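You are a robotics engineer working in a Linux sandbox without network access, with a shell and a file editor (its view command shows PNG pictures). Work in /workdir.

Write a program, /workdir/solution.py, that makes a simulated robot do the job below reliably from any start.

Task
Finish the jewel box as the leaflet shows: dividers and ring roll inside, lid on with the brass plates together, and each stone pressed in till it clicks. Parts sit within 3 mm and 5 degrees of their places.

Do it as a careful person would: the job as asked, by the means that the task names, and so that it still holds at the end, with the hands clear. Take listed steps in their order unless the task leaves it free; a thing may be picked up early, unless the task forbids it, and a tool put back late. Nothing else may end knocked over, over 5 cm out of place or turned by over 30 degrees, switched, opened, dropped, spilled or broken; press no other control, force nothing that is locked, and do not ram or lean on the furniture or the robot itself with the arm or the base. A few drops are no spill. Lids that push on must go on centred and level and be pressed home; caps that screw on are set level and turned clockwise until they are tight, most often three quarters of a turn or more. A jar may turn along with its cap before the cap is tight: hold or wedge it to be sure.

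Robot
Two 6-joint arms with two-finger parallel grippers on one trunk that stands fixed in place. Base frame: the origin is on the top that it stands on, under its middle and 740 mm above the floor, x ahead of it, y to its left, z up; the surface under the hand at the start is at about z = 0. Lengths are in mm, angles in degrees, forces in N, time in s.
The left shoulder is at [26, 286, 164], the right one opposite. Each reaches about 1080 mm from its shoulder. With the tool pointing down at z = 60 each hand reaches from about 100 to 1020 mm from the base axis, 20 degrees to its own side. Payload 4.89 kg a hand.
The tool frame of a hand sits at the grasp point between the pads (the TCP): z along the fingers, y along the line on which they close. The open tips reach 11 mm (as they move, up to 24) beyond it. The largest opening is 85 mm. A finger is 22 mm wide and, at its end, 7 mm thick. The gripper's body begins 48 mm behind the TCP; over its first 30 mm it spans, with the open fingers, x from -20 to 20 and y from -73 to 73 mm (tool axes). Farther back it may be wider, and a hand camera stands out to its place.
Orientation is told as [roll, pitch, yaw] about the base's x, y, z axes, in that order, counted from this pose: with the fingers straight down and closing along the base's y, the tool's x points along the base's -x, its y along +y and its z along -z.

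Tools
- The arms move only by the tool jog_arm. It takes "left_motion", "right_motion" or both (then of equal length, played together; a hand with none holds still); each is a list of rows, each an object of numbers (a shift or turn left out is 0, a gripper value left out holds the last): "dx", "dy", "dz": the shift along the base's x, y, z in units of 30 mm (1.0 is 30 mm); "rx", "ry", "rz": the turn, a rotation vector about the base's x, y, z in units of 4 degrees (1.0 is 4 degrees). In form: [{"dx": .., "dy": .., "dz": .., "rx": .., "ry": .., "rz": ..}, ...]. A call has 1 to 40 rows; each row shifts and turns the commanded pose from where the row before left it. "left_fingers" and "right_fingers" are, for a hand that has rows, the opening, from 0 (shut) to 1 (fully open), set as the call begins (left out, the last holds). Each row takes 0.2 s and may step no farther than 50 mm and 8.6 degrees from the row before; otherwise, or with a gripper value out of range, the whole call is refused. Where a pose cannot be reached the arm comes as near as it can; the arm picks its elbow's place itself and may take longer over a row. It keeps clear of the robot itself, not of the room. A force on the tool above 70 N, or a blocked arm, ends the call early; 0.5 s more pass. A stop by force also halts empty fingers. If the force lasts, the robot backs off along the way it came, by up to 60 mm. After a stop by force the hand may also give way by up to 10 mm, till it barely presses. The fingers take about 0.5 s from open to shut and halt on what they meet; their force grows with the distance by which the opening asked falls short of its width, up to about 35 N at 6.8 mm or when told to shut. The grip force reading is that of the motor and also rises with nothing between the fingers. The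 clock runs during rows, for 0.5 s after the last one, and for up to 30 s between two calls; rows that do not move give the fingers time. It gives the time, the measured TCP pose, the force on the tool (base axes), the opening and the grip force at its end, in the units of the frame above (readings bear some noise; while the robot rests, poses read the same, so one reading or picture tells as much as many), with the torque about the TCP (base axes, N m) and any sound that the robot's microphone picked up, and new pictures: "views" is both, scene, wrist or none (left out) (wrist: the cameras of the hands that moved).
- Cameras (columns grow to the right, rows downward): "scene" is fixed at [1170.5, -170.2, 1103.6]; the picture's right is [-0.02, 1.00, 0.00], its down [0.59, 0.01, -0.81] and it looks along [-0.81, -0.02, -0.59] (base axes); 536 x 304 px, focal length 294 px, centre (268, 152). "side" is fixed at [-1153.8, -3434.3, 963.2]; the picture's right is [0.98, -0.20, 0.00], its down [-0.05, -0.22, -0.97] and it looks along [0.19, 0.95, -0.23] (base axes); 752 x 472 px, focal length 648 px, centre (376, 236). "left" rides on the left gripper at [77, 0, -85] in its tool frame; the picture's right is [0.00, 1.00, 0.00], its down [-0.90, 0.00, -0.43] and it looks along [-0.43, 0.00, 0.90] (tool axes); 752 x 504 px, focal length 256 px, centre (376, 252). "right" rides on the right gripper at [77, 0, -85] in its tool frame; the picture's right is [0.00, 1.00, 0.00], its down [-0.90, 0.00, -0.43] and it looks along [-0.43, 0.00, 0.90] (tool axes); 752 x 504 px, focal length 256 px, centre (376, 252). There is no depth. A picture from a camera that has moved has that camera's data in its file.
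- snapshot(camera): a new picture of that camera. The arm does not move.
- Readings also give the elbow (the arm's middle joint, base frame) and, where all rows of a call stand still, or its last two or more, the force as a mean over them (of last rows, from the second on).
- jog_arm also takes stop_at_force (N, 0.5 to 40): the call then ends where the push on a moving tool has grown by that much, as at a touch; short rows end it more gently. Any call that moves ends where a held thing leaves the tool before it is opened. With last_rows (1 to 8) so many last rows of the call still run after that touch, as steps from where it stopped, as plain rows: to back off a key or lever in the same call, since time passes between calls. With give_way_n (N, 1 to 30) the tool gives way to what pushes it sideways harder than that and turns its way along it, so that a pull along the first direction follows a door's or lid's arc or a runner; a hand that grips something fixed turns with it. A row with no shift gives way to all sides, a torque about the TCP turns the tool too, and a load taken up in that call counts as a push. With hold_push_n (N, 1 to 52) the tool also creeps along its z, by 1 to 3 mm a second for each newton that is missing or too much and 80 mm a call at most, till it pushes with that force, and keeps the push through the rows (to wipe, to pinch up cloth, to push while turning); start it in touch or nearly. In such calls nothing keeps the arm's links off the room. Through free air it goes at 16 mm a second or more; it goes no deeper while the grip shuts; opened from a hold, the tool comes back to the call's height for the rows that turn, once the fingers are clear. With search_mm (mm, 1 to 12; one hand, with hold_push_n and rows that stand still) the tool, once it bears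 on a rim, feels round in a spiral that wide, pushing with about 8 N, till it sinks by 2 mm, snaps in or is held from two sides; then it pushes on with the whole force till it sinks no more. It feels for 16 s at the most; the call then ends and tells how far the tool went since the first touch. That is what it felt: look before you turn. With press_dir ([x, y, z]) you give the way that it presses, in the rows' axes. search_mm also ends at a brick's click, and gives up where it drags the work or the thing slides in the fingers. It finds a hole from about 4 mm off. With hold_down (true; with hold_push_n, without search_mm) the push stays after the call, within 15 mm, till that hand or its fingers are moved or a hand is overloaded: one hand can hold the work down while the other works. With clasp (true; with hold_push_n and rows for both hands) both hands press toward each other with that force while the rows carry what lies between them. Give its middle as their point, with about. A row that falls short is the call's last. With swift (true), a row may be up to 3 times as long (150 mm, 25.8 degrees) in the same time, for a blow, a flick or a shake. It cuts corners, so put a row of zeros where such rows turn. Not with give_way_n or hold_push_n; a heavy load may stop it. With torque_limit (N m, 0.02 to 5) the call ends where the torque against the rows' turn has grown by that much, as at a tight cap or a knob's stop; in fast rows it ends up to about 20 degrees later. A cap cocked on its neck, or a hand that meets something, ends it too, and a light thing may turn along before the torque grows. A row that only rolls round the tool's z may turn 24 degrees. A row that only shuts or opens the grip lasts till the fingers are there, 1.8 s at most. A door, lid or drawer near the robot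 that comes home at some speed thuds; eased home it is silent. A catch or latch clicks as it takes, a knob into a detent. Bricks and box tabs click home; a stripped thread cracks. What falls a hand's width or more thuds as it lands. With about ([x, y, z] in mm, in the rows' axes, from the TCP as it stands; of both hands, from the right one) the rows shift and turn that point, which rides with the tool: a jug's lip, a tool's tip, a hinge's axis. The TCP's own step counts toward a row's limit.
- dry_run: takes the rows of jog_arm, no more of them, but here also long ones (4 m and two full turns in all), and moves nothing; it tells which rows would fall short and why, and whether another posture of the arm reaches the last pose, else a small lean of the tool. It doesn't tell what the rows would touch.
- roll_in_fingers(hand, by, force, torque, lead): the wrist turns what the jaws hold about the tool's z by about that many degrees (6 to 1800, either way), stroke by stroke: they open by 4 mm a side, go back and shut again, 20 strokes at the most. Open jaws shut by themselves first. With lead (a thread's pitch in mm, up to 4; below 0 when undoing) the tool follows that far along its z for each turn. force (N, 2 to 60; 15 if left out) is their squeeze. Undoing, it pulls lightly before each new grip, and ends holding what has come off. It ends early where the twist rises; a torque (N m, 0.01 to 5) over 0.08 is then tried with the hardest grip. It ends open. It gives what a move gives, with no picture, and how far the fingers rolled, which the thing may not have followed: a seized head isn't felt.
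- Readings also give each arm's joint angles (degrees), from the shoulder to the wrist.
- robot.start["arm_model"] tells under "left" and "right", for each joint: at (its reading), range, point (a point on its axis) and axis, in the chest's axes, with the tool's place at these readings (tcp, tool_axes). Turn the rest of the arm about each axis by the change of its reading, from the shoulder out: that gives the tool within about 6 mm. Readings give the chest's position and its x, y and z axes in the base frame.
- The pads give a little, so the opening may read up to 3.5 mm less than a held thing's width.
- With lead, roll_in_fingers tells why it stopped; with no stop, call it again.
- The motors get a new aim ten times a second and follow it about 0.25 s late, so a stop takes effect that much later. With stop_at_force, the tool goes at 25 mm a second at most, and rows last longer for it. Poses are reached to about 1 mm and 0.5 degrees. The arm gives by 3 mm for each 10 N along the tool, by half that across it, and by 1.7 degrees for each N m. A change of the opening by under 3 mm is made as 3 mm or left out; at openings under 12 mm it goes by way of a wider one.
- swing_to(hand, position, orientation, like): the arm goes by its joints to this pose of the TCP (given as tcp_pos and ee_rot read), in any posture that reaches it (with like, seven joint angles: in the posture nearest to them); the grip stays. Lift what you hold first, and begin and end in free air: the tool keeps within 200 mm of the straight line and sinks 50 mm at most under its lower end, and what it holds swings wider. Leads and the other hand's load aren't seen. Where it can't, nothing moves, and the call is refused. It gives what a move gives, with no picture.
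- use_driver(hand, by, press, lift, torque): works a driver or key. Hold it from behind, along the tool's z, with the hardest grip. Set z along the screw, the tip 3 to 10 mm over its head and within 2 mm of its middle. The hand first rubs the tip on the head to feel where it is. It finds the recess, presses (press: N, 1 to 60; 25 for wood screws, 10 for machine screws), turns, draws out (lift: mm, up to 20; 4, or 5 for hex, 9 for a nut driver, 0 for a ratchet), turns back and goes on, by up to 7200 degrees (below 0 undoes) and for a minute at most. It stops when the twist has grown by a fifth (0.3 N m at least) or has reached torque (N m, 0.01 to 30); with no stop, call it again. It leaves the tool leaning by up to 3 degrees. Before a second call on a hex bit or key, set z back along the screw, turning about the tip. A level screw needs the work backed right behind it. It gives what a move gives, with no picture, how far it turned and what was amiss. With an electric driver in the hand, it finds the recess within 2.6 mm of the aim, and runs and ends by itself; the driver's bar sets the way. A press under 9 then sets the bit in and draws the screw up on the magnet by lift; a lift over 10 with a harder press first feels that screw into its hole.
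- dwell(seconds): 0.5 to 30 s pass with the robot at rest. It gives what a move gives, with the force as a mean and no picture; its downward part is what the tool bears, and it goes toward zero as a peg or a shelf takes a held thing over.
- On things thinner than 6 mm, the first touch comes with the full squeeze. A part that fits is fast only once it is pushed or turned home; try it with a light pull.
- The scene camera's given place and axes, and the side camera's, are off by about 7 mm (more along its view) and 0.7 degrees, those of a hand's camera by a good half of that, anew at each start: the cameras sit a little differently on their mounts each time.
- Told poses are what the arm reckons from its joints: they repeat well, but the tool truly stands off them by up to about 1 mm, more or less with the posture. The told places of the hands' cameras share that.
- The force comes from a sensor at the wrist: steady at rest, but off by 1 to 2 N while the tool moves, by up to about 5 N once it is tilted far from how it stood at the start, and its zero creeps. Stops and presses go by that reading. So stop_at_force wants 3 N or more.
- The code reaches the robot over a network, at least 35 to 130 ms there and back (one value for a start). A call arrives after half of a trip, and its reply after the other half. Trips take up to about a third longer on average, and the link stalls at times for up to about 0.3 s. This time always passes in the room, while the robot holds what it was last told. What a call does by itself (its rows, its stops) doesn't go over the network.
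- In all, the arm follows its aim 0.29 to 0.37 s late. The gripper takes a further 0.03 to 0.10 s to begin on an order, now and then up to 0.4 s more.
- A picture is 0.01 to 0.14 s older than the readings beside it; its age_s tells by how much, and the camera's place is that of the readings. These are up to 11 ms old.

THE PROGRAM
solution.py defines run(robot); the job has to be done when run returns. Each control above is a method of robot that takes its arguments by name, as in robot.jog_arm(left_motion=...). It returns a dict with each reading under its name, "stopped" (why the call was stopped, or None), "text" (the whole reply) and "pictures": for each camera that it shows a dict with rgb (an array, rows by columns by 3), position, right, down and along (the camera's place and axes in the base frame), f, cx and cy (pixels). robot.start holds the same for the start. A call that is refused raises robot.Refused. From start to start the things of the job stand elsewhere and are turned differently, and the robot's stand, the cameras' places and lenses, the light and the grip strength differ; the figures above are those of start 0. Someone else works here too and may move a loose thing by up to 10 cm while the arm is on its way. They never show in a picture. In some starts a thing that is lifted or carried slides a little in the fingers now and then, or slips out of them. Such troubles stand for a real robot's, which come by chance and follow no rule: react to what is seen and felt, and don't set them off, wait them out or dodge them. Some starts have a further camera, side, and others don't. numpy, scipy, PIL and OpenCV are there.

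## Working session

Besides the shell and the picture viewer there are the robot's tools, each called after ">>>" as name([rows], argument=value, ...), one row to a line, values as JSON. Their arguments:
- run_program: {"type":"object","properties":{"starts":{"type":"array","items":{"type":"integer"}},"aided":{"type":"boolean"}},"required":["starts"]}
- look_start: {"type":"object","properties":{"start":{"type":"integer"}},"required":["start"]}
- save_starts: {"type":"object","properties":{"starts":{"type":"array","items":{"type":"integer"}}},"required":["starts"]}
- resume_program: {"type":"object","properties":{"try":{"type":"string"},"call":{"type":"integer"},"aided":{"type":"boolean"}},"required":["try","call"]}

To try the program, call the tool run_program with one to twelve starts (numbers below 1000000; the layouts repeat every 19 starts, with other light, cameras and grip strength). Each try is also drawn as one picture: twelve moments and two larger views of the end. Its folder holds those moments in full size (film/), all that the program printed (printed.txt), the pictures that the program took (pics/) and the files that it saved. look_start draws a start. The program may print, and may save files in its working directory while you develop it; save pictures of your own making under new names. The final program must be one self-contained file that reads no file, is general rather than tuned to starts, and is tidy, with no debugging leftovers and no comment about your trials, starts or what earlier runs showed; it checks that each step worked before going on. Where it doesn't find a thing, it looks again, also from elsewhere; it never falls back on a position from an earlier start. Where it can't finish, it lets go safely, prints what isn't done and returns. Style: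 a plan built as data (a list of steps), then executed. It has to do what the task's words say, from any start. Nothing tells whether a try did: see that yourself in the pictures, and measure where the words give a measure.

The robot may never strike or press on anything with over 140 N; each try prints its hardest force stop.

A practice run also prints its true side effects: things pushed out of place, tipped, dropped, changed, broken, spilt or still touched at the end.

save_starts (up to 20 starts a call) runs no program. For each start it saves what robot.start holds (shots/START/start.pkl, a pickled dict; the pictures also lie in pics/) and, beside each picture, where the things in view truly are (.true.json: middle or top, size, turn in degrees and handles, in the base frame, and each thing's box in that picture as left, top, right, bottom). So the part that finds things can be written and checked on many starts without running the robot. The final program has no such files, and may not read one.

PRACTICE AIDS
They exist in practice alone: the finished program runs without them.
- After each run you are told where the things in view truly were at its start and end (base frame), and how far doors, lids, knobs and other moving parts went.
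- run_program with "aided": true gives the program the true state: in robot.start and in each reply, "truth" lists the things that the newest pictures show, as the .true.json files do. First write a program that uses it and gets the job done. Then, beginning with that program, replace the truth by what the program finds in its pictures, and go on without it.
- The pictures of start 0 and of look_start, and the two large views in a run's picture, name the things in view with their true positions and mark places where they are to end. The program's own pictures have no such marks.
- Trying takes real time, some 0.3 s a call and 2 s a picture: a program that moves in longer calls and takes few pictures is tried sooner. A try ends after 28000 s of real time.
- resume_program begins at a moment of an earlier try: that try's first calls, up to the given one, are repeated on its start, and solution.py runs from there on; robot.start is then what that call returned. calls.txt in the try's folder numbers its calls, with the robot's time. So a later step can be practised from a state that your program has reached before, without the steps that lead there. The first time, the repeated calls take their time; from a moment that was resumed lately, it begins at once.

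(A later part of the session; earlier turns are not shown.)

View /workdir/tmp/scenes0.png

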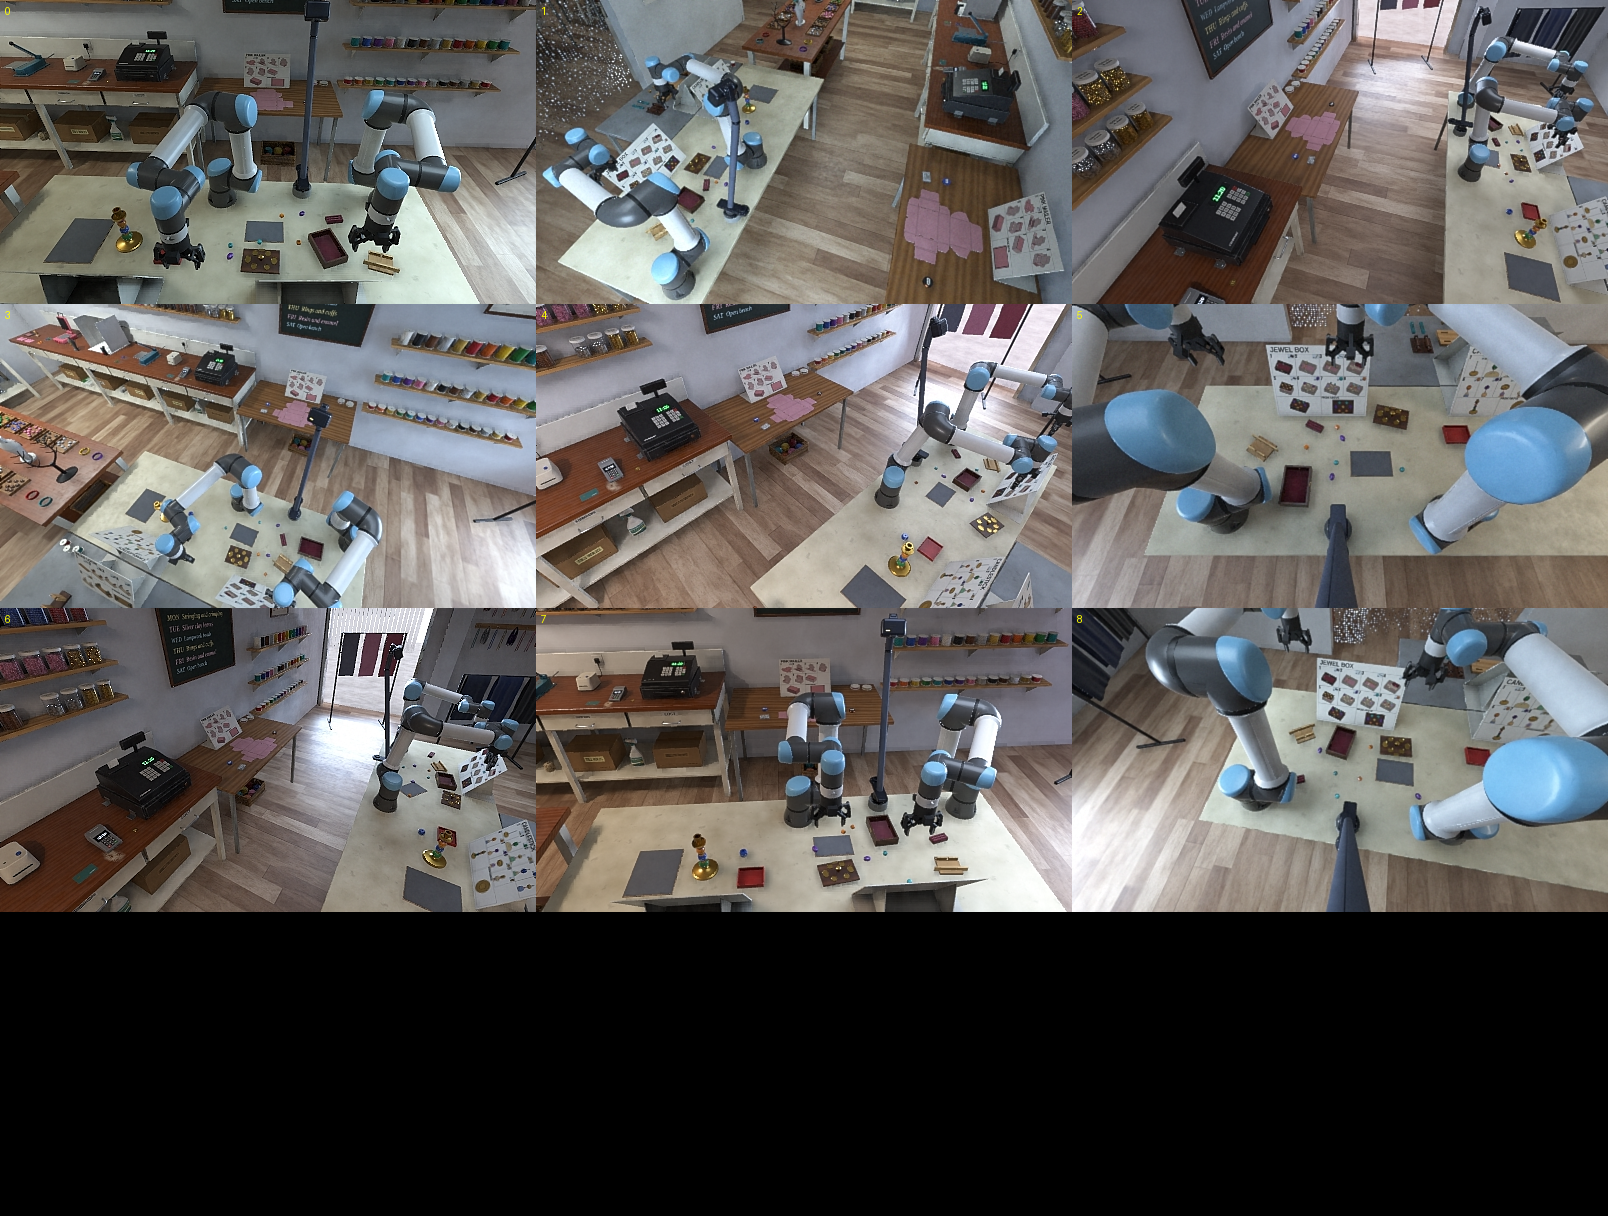

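View /workdir/tmp/scenes1.png

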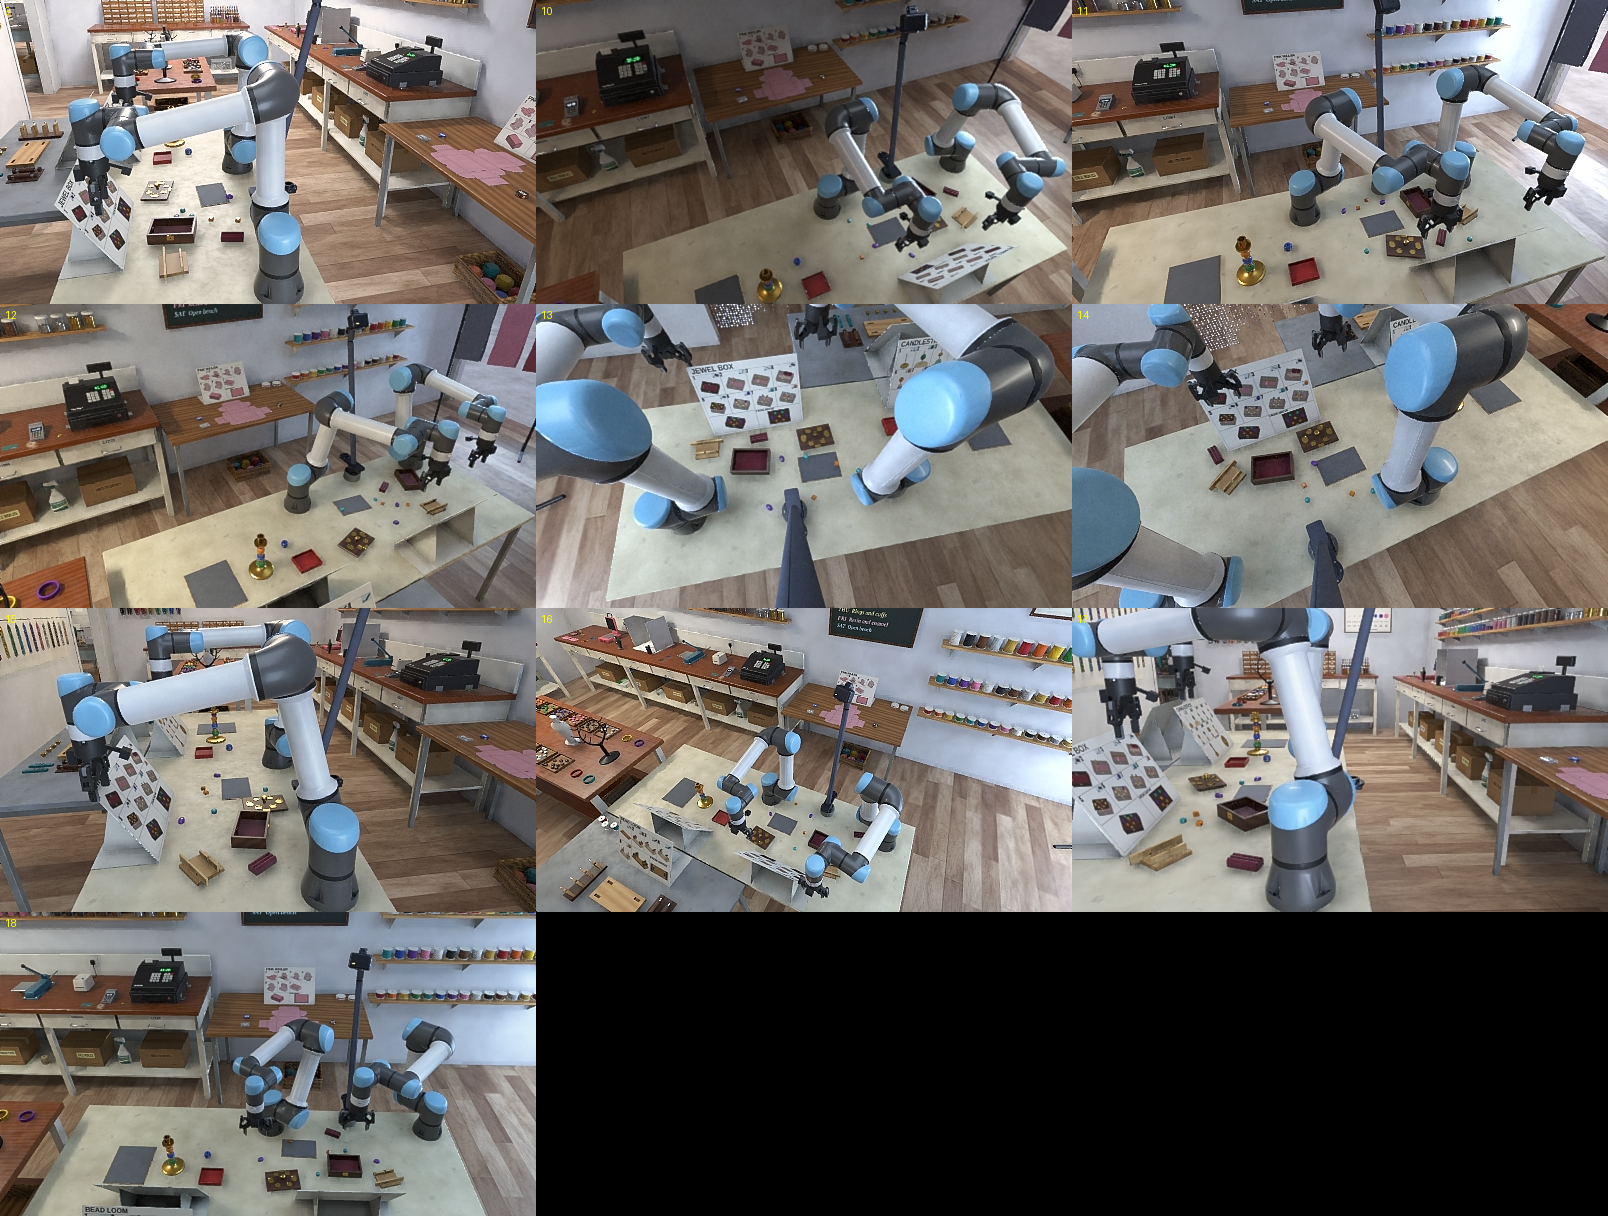

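```bash
cd /workdir; cat > solution.py <<'EOF'
import numpy as np, pickle
from scipy.spatial.transform import Rotation as Rot
R0=np.diag([-1.,1,-1])
def rot(rpy): return Rot.from_euler('xyz',rpy,degrees=True).as_matrix()@R0
def run(robot):
    st=dict(robot.start); shots=[]
    def go(h,p,rpy,**kw):
        p0=np.array(st[h+'_tcp_pos']); Ra=rot(st[h+'_ee_rot']); Rb=rot(rpy)
        d=np.array(p)-p0; w=Rot.from_matrix(Rb@Ra.T).as_rotvec(degrees=True)
        n=int(max(np.linalg.norm(d)/45,np.linalg.norm(w)/8))+1
        rows=[dict(zip(('dx','dy','dz','rx','ry','rz'),map(float,np.r_[d/n/30,w/n/4])))]*n
        r=robot.jog_arm(**{h+'_motion':rows},**kw); st.update(r); print(h,p,rpy,'->',r[h+'_tcp_pos'],r[h+'_ee_rot'],r['stopped'],r[h+'_joint angles'],r['t'])
        return r
    def snap(h,tag):
        r=robot.snapshot(camera=h); shots.append((tag,r['pictures'][h],r.get('truth'))); return r
    print(robot.start.get('truth'))
    print([m for m in dir(robot) if not m.startswith('_')])
    r=go('left',[420,100,380],[0,0,0]); print(r['text']); print(list(r))
    r=snap('left','a'); print(r['text']); print(list(r))
    go('left',[480,0,330],[0,-25,0]); snap('left','leaf')
    go('left',[500,90,250],[0,-30,0]); snap('left','leaf')
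    go('left',[500,-90,250],[0,-30,0]); snap('left','leaf')
    go('left',[470,-90,160],[0,-30,0]); snap('left','leaf')
    go('left',[470,90,160],[0,-30,0]); snap('left','leaf')
    go('left',[400,87,160],[0,0,0]); snap('left','box')
    go('left',[400,87,90],[0,0,20]); snap('left','box')
    go('left',[365,87,90],[0,0,-70]); snap('left','box')
    go('left',[330,140,90],[0,0,-70]); snap('left','box')
    go('left',[330,140,120],[0,0,0]); 
    go('left',[450,307,80],[0,0,0]); snap('left','rack')
    go('left',[430,280,70],[0,0,-70]); snap('left','rack')
    go('left',[240,144,80],[0,0,0]); snap('left','roll')
    go('left',[300,200,300],[0,0,0]); snap('left','over')
    go('right',[450,-300,330],[0,0,0]); snap('right','over')
    go('right',[440,-200,100],[0,0,0]); snap('right','lid')
    go('right',[440,-170,90],[0,0,90]); snap('right','lid')
    go('right',[440,-333,90],[0,0,0]); 
    go('right',[440,-333,40],[0,0,0]); snap('right','stone')
    go('right',[300,-150,300],[0,0,0]); snap('right','over')
    pickle.dump(shots,open('shots.pkl','wb'))
EOF
```

```text
(no output)
```

>>> run_program(starts=[0], aided=true)

```text
start 0: the program ran to its end; ended at 42 s after 40 calls; force stops 0; side effects: none; picture: runs/002_start0/film.png
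truly, at the start (base frame, mm): jewel box middle [365.0, 87.0, 21.0], turned -160.0 degrees; short divider middle [394.0, 314.0, 17.0], turned -106.0 degrees; long divider middle [444.0, 300.0, 17.0], turned -106.0 degrees; ring roll middle [194.0, 144.0, 12.0], turned 101.0 degrees; jewel box lid middle [435.0, -199.0, 23.0], turned -92.0 degrees; oval stone middle [413.0, -333.0, 8.0], turned -126.0 degrees; leaflet middle [611.0, 0.0, 133.0], turned -88.0 degrees; scrap tray middle [415.0, -590.0, 11.0], turned -90.0 degrees; divider rack middle [419.0, 307.0, 6.0], turned -106.0 degrees; leaflet middle [617.0, -790.0, 133.0], turned -90.0 degrees
truly, at the end (base frame, mm): jewel box middle [365.0, 87.0, 21.0], turned -160.0 degrees; short divider middle [394.0, 314.0, 17.0], turned -106.0 degrees; long divider middle [444.0, 300.0, 17.0], turned -106.0 degrees; ring roll middle [194.0, 144.0, 12.0], turned 101.0 degrees; jewel box lid middle [435.0, -199.0, 23.0], turned -92.0 degrees; oval stone middle [159.0, -8.0, 8.0], turned -144.0 degrees; oval stone middle [413.0, -333.0, 8.0], turned -126.0 degrees; round stone middle [339.0, -211.0, 11.0], turned 97.0 degrees; round stone middle [359.0, -338.0, 8.0], turned 150.0 degrees; square stone middle [331.0, -34.0, 7.0], turned 4.0 degrees; square stone middle [176.0, -109.0, 7.0], turned -130.0 degrees; stone board middle [273.0, -190.0, 3.0], turned -90.0 degrees; divider rack middle [419.0, 307.0, 6.0], turned -106.0 degrees; leaflet middle [611.0, 0.0, 133.0], turned -88.0 degrees
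-24.7, 0.1] None [38.2, 4.2, 0.0, 96.3, 120.3, 105.1, 35.7] 3.4
left [500, 90, 250] [0, -30, 0] -> [500.7, 89.9, 250.4] [-0.1, -30.1, 0.0] None [28.9, -0.2, 0.0, 116.6, 143.4, 103.9, 25.5] 4.8
left [500, -90, 250] [0, -30, 0] -> [499.4, -91.0, 249.5] [0.2, -30.0, -0.1] None [45.3, 18.0, 0.0, 94.0, 134.0, 111.0, 41.1] 6.3
left [470, -90, 160] [0, -30, 0] -> [470.7, -89.6, 160.1] [0.0, -30.1, -0.1] None [47.2, 21.7, 0.0, 103.5, 146.7, 111.6, 43.0] 7.7
left [470, 90, 160] [0, -30, 0] -> [469.2, 90.3, 160.0] [-0.2, -30.1, -0.1] None [31.0, 4.8, 0.0, 127.3, 158.6, 104.8, 27.4] 9.3
left [400, 87, 160] [0, 0, 0] -> [400.6, 87.2, 160.3] [-0.1, 0.0, 0.4] None [27.9, 1.6, 0.0, 116.8, 118.5, 89.9, 28.3] 10.9
left [400, 87, 90] [0, 0, 20] -> [399.1, 86.7, 90.0] [0.3, 0.3, 19.5] None [28.1, 7.8, 0.0, 122.2, 129.6, 90.0, 47.6] 12.3
left [365, 87, 90] [0, 0, -70] -> [365.9, 86.4, 89.9] [-0.1, -0.1, -70.0] None [30.2, 4.8, 0.0, 126.0, 130.7, 89.9, -39.8] 15.5
left [330, 140, 90] [0, 0, -70] -> [330.0, 139.9, 89.7] [-0.1, -0.2, -69.9] None [25.7, -4.4, 0.0, 135.2, 130.9, 89.8, -44.1] 16.7
left [330, 140, 120] [0, 0, 0] -> [330.5, 140.5, 120.6] [-0.1, 0.2, 0.0] None [25.7, -7.8, 0.0, 132.3, 124.4, 89.8, 25.7] 19.3
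left [450, 307, 80] [0, 0, 0] -> [450.2, 307.0, 80.0] [-0.2, 0.0, 0.0] None [-3.2, -0.5, 0.0, 133.5, 132.9, 89.8, -3.3] 21.1
left [430, 280, 70] [0, 0, -70] -> [429.9, 280.0, 70.0] [0.1, 0.0, -69.8] None [1.0, -0.7, 0.0, 135.7, 135.1, 90.1, -68.8] 23.7
left [240, 144, 80] [0, 0, 0] -> [239.8, 143.6, 80.2] [0.4, -0.4, 0.0] None [33.4, -12.9, 0.0, 143.7, 130.9, 90.6, 33.4] 26.3
left [300, 200, 300] [0, 0, 0] -> [300.1, 200.8, 299.3] [-0.5, 0.3, 0.0] None [17.6, -27.5, 0.0, 117.4, 89.8, 89.5, 17.6] 28.3
right [450, -300, 330] [0, 0, 0] -> [450.4, -299.5, 330.2] [-0.1, -0.2, -0.1] None [-2.0, -14.6, 0.0, 105.1, 90.7, 90.1, -1.8] 30.3
right [440, -200, 100] [0, 0, 0] -> [439.9, -200.3, 100.0] [-0.1, 0.0, -0.1] None [12.3, 1.8, 0.0, 127.2, 129.0, 90.1, 12.4] 32.3
right [440, -170, 90] [0, 0, 90] -> [439.6, -170.0, 90.7] [0.1, 0.3, 90.3] None [16.4, 5.0, 0.0, 125.4, 130.2, 90.3, -73.9] 35.5
right [440, -333, 90] [0, 0, 0] -> [439.9, -333.8, 89.6] [0.4, -0.3, -0.2] None [-7.6, -4.3, 0.0, 135.2, 131.1, 89.6, -7.4] 38.6
right [440, -333, 40] [0, 0, 0] -> [440.3, -332.1, 39.9] [-0.2, 0.2, -0.1] None [-6.9, 3.1, 0.0, 138.3, 141.1, 90.3, -6.8] 39.8
right [300, -150, 300] [0, 0, 0] -> [299.9, -150.3, 299.7] [-0.2, 0.1, 0.4] None [26.6, -21.4, 0.0, 114.0, 92.4, 90.1, 26.3] 42.3
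```

```bash
cd /workdir; ls -R runs/002_start0 | head -70; head -c 5000 runs/002_start0/printed.txt | cut -c1-600; cat runs/002_start0/calls.txt | head -5
```

```text
runs/002_start0:
calls.txt
film
film.png
pics
printed.txt
shots.pkl
solution.py

runs/002_start0/film:
00_0s.png
01_6s.png
02_6s.png
03_12s.png
04_19s.png
05_19s.png
06_26s.png
07_26s.png
08_32s.png
09_39s.png
10_39s.png
11_42s.png

runs/002_start0/pics:
000_left.json
000_left.png
000_right.json
000_right.png
000_scene.json
000_scene.png
000_side.json
000_side.png
002_left.json
002_left.png
004_left.json
004_left.png
006_left.json
006_left.png
009_left.json
009_left.png
011_left.json
011_left.png
013_left.json
013_left.png
015_left.json
015_left.png
018_left.json
018_left.png
020_left.json
020_left.png
022_left.json
022_left.png
026_left.json
026_left.png
028_left.json
028_left.png
031_left.json
031_left.png
033_left.json
033_left.png
035_right.json
035_right.png
038_right.json
038_right.png
040_right.json
040_right.png
044_right.json
044_right.png
046_right.json
046_right.png
[{'name': 'jewel box', 'centre': [365.0, 87.0, 21.0], 'size': [160.0, 110.0, 42.0], 'yaw': -160.0, 'tilt': 0, 'foot_top_z': [0.0, 42.0]}, {'name': 'short divider', 'centre': [394.0, 314.0, 17.0], 'size': [93.0, 6.0, 25.0], 'yaw': -106.0, 'tilt': 0, 'foot_top_z': [4.0, 29.0]}, {'name': 'long divider', 'centre': [444.0, 300.0, 17.0], 'size': [143.0, 6.0, 25.0], 'yaw': -106.0, 'tilt': 0, 'foot_top_z': [4.0, 29.0]}, {'name': 'ring roll', 'centre': [194.0, 144.0, 12.0], 'size': [80.0, 36.0, 24.0], 'yaw': 101.0, 'tilt': 0, 'foot_top_z': [0.0, 24.0]}, {'name': 'jewel box lid', 'centre': [435.0, -199.
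['Refused', 'start']
left [420, 100, 380] [0, 0, 0] -> [419.9, 100.4, 380.3] [0.0, -0.1, 0.0] None [25.5, -3.9, 0.0, 88.9, 85.1, 90.1, 25.5] 1.8
t: 1.8
left_tcp_pos: [419.9, 100.4, 380.3]
left_ee_rot: [0.0, -0.1, 0.0]
left_wrist_force: [0.5, -0.3, -0.2]
left_moment: [0.04, 0.1, -0.03]
left_width: 85.1
left_gripper_force: 0.1
left_joint angles: [25.5, -3.9, 0.0, 88.9, 85.1, 90.1, 25.5]
left_elbow: [31.0, 426.1, 588.0]
right_tcp_pos: [641.6, -433.6, 285.2]
right_ee_rot: [0.0, -0.1, -0.1]
right_wrist_force: [-0.3, -0.1, 0.0]
right_moment: [0.01, -0.04, -0.01]
right_width: 85.1
right_gripper_force: 0.0
right_joint angles: [-14.7, 10.5, 0.0, 87.5, 98.1, 90.0, -14.5]
right_elbow: [137.1, -433.1, 581.9]
left joints allow a turn about the tool's z of: [200.0, -150.0]
chest position: [0.1, 0.0, 164.0]
chest axes: [[1.0, 0.0, 0.0], [0.0, 1.0, 0.0], [0.0, 0.0, 1.0]]
['stopped', 'text', 't', 'left_tcp_pos', 'left_ee_rot', 'left_wrist_force', 'left_moment', 'left_width', 'left_gripper_force', 'left_joint angles', 'left_elbow', 'right_tcp_pos', 'right_ee_rot', 'right_wrist_force', 'right_moment', 'right_width', 'right_gripper_force', 'right_joint angles', 'right_elbow', "left joints allow a turn about the tool's z of", 'chest position', 'chest axes', 'truth', 'pictures']
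taken
['stopped', 'text', 'taken', 'truth', 'pictures']
left [480, 0, 330] [0, -25, 0] -> [479.6, -0.2, 329.7] [0.1, -24.7, 0.1] None [38.2, 4.2, 0.0, 96.3, 120.3, 105.1, 35.7] 3.4
left [500, 90, 250] [0, -30, 0] -> [500.7, 89.9, 250.4] [-0.1, -30.1, 0.0] None [28.9, -0.2, 0.0, 116.6, 143.4, 103.9, 25.5] 4.8
left [500, -90, 250] [0, -30, 0] -> [499.4, -91.0, 249.5] [0.2, -30.0, -0.1] None [45.3, 18.0, 0.0, 94.0, 134.0, 111.0, 41.1] 6.3
left [470, -90, 160] [0, -30, 0] -> [470.7, -89.6, 160.1] [0.0, -30.1, -0.1] None [47.2, 21.7, 0.0, 103.5, 146.7, 111.6, 43.0] 7.7
left [470, 90, 160] [0, -30, 0] -> [469.2, 90.3, 160.0] [-0.2, -30.1, -0.1] None [31.0, 4.8, 0.0, 127.3, 158.6, 104.8, 27.4] 9.3
left [400, 87, 160] [0, 0, 0] -> [400.6, 87.2, 160.3] [-0.1, 0.0, 0.4] None [27.9, 1.6, 0.0, 116.8, 118.5, 89.9, 28.3] 10.9
left [400, 87, 90] [0, 0, 20] -> [399.1, 86.7, 90.0] [0.3, 0.3, 19.5] None [28.1, 7.8, 0.0, 122.2, 129.6, 90.0, 47.6] 12.3
left [365, 87, 90] [0, 0, -70] -> [365.9, 86.4, 89.9] [-0.1, -0.1, -70.0] None [30.2, 4.8, 0.0, 126.0, 130.7, 89.9, -39.8] 15.5
left [330, 140, 90] [0, 0, -70] -> [330.0, 139.9, 89.7] [-0.1, -0.2, -69.9] None [25.7, -4.4, 0.0, 135.2, 130.9, 89.8, -44.1] 16.7
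left [330, 140, 120] [0, 0, 0] -> [330.5, 140.5, 120.6] [-0.1, 0.2, 0.0] None [25.7, -7.8, 0.0, 132.3, 124.4, 89.8, 25.7] 19.3
left [450, 307, 80] [0, 0, 0] -> [450.2, 307.0, 80.0] [-0.2, 0.0, 0.0] None [-3.2, -0.5, 0.0, 133.5, 132.9, 89.8, -3.3] 21.1
left [430, 280, 70] [0, 0, -70] -> [429.9, 280.0, 70.0] [0.1, 0.0, -69.8] None [1.0, -0.7, 0.0, 135.7, 135.1, 90.1, -68.8] 23.7
left [240, 144, 80] [0, 0, 0] -> [239.8, 143.6, 80.2] [0.4, -0.4, 0.0] None [33.4, -12.9, 0.0, 143.7, 130.9, 90.6, 33.4] 26.3
left [300, 200, 300] [0, 0, 0] -> [300.1, 200.8, 299.3] [-0.5, 0.3, 0.0] None [17.6, -27.5, 0.0, 117.4, 89.8, 89.5, 17.6] 28.3
right [450, -300, 330] [0, 0, 0] -> [450.4, -299.5, 330.2] [-0.1, -0.2, -0.1] None [-2.0, -14.6, 0.0, 105.1, 90.7, 90.1, -1.8] 30.3
right [440, -200, 100] [0, 0, 0] -> [439.9, -200.3, 100.0] [-0.1, 0.0, -0.1] None [12.3, 1.8, 0.0, 127.2, 129.0, 90.1, 12.4] 32.3
right [440, -170, 90] [0, 0, 90] -> [439.6, -170.0, 90.7] [0.1, 0.3, 90.3] None [16.4, 5.0, 0.0, 125.4, 130.2, 90.3, -73.9] 35.5
right [440, -333, 90] [0, 0, 0] -> [439.9, -333.8, 89.6] [0.4, -0.3, -0.2] None [-7.6, -4.3, 0.0, 135.2, 131.1
1 1.8 s jog_arm
2 1.8 s snapshot
3 3.4 s jog_arm
4 3.4 s snapshot
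5 4.8 s jog_arm
```

View /workdir/runs/002_start0/film.png

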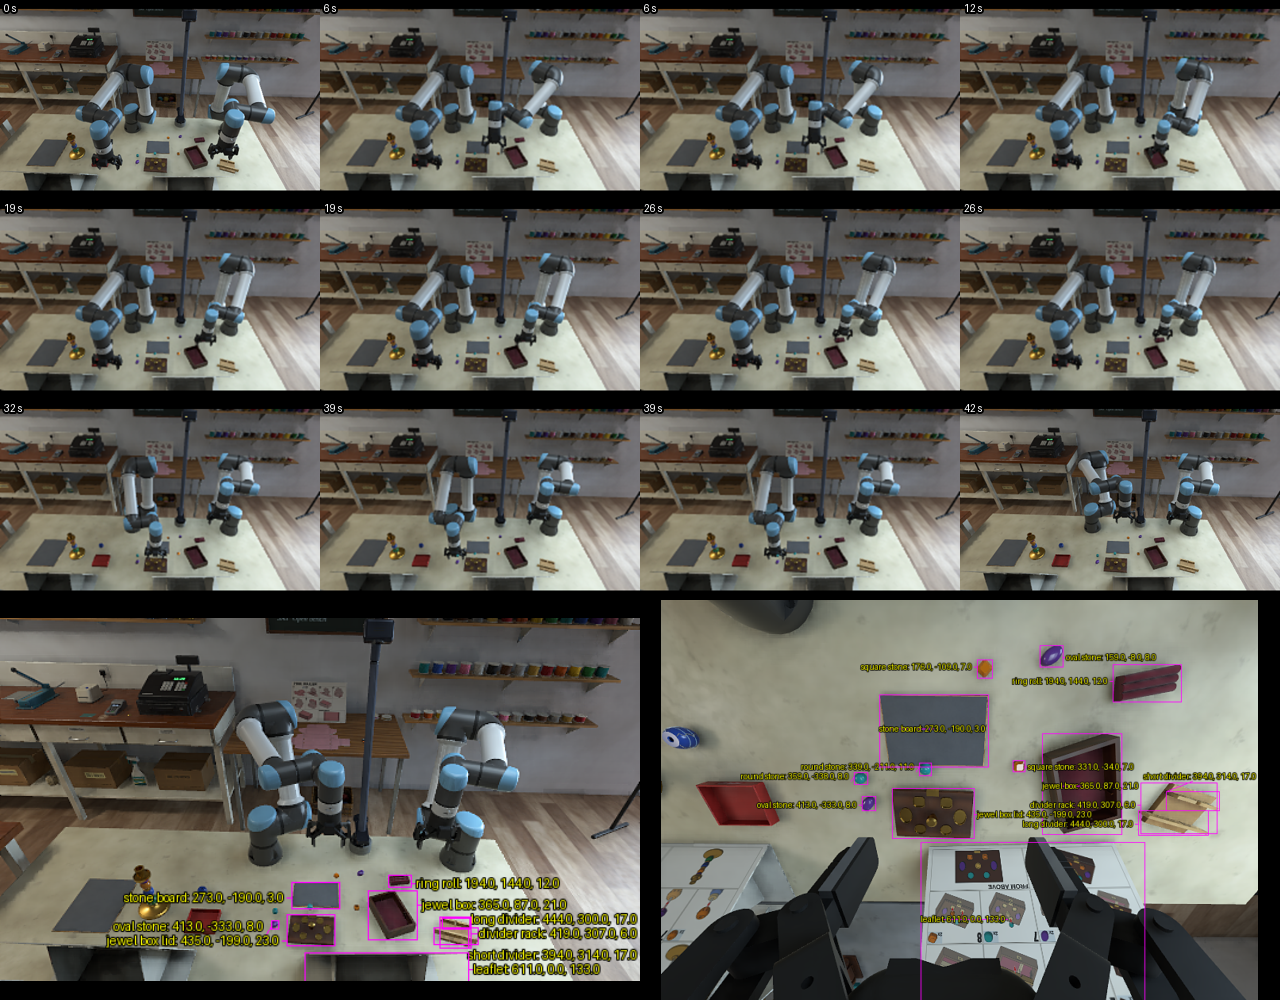

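```bash
cd /workdir; cat > tmp/mont.py <<'EOF'
import sys
from PIL import Image, ImageDraw
def mont(files,out,cols=2,scale=1.0,rot=False,crop=None):
    ims=[Image.open(f).convert('RGB') for f in files]
    if crop: ims=[i.crop(crop) for i in ims]
    if rot: ims=[i.rotate(180) for i in ims]
    w,h=int(ims[0].width*scale),int(ims[0].height*scale)
    W=Image.new('RGB',(w*cols,h*((len(ims)+cols-1)//cols)))
    for k,(i,f) in enumerate(zip(ims,files)):
        i=i.resize((w,h),Image.LANCZOS); ImageDraw.Draw(i).text((3,3),f.split('/')[-1],fill=(255,255,0)); W.paste(i,(w*(k%cols),h*(k//cols)))
    W.save(out)
EOF
cd tmp; python3 -c "
from mont import *
p='../runs/002_start0/pics/'
mont([p+'004_left.png'],'a.png',1,2,True)
mont([p+f'{k:03d}_left.png' for k in (6,9,13,11)],'b.png',2,1.3,True)
"
```

```text
(no output)
```

View /workdir/tmp/b.png

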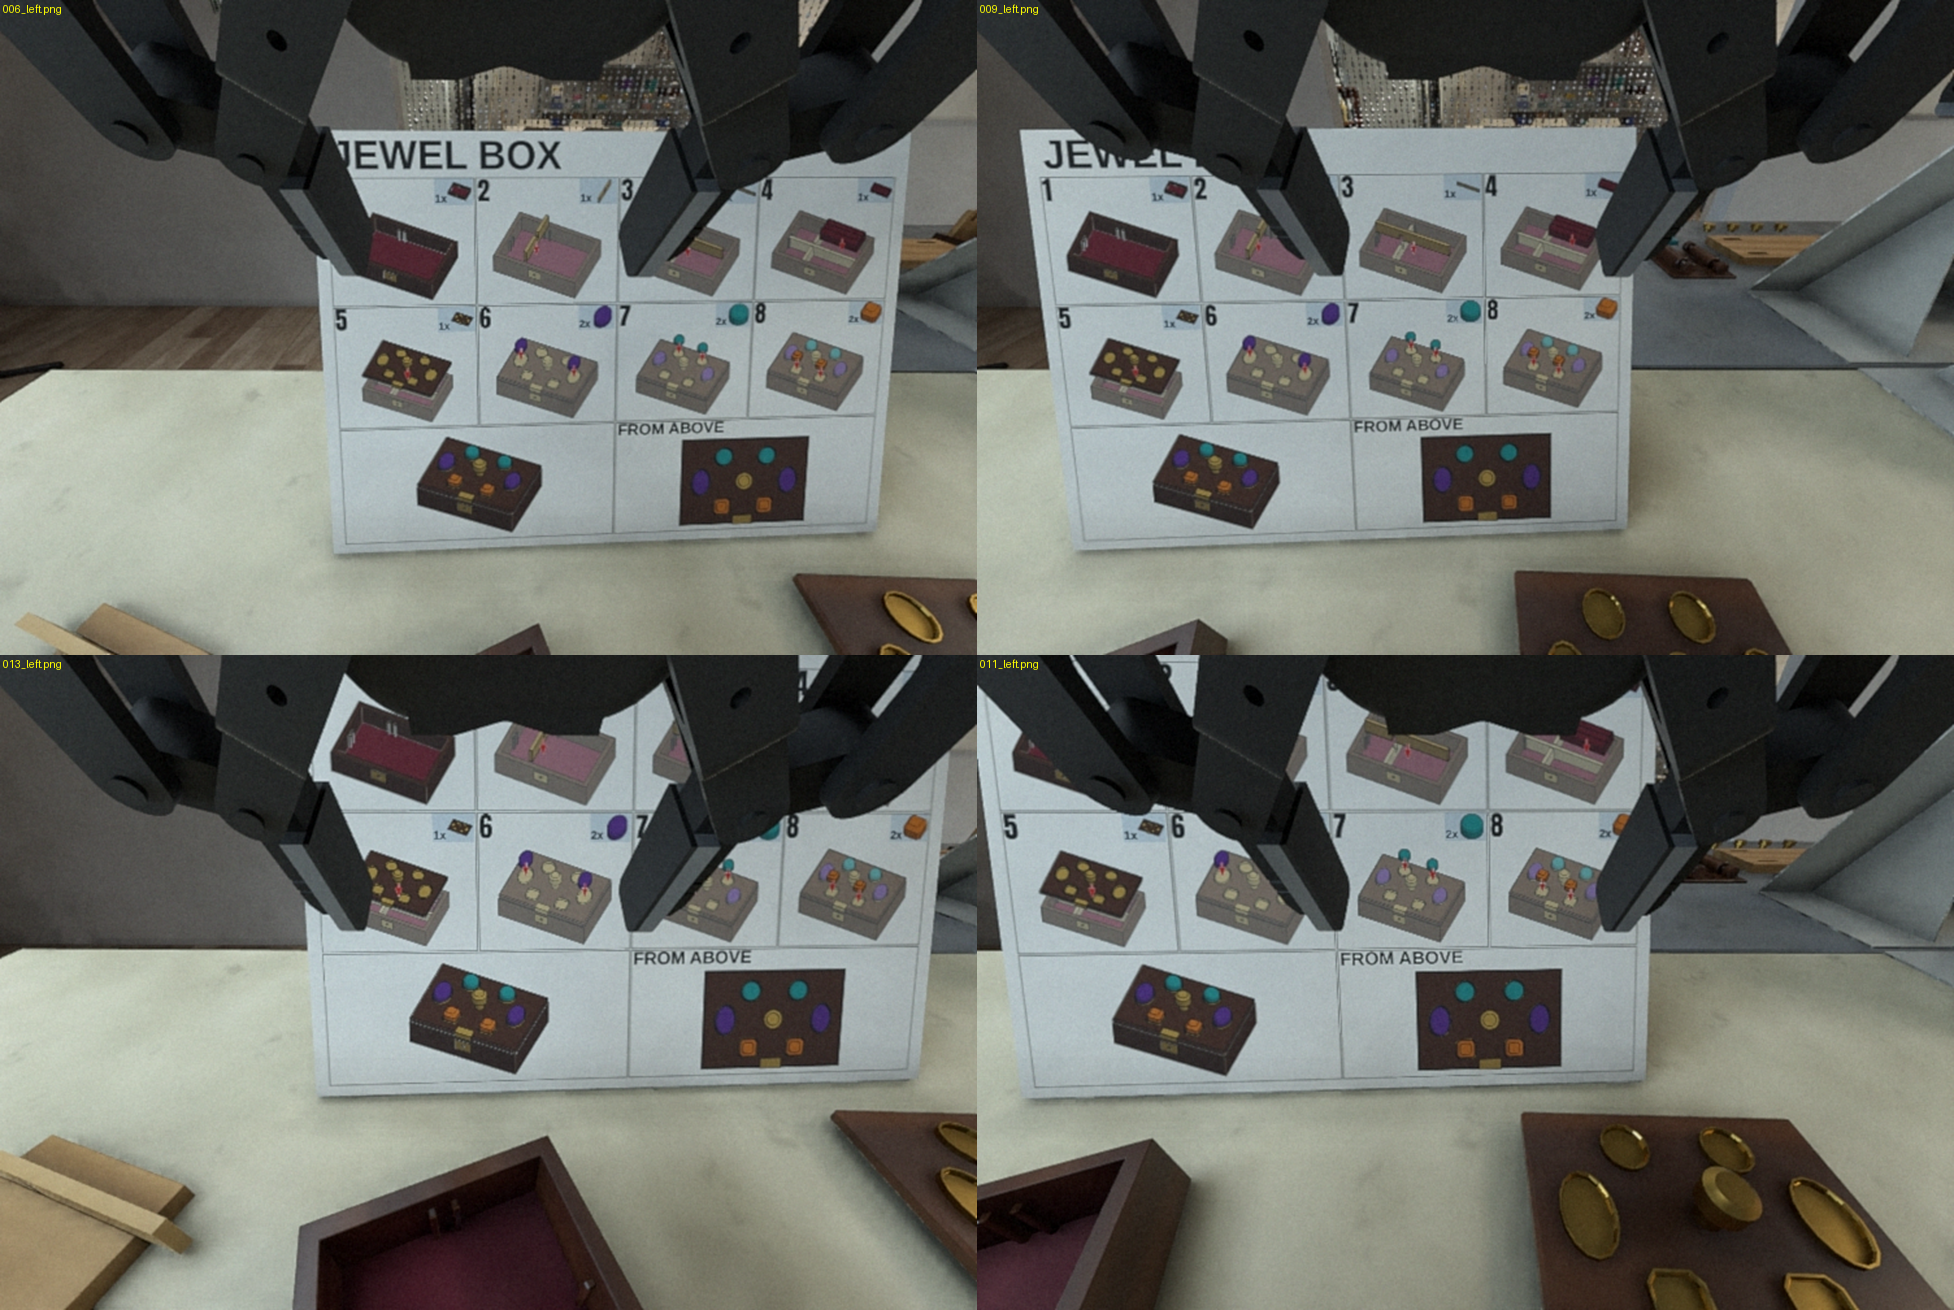

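```bash
cd /workdir/tmp; python3 -c "
from mont import *
p='../runs/002_start0/pics/'
mont([p+f'{k:03d}_left.png' for k in (15,18,20,22)],'a.png',2,1.2)
mont([p+f'{k:03d}_left.png' for k in (26,28,31)]+[p+f'{k:03d}_right.png' for k in (38,40,44)],'b.png',2,1.2)
"
```

```text
(no output)
```

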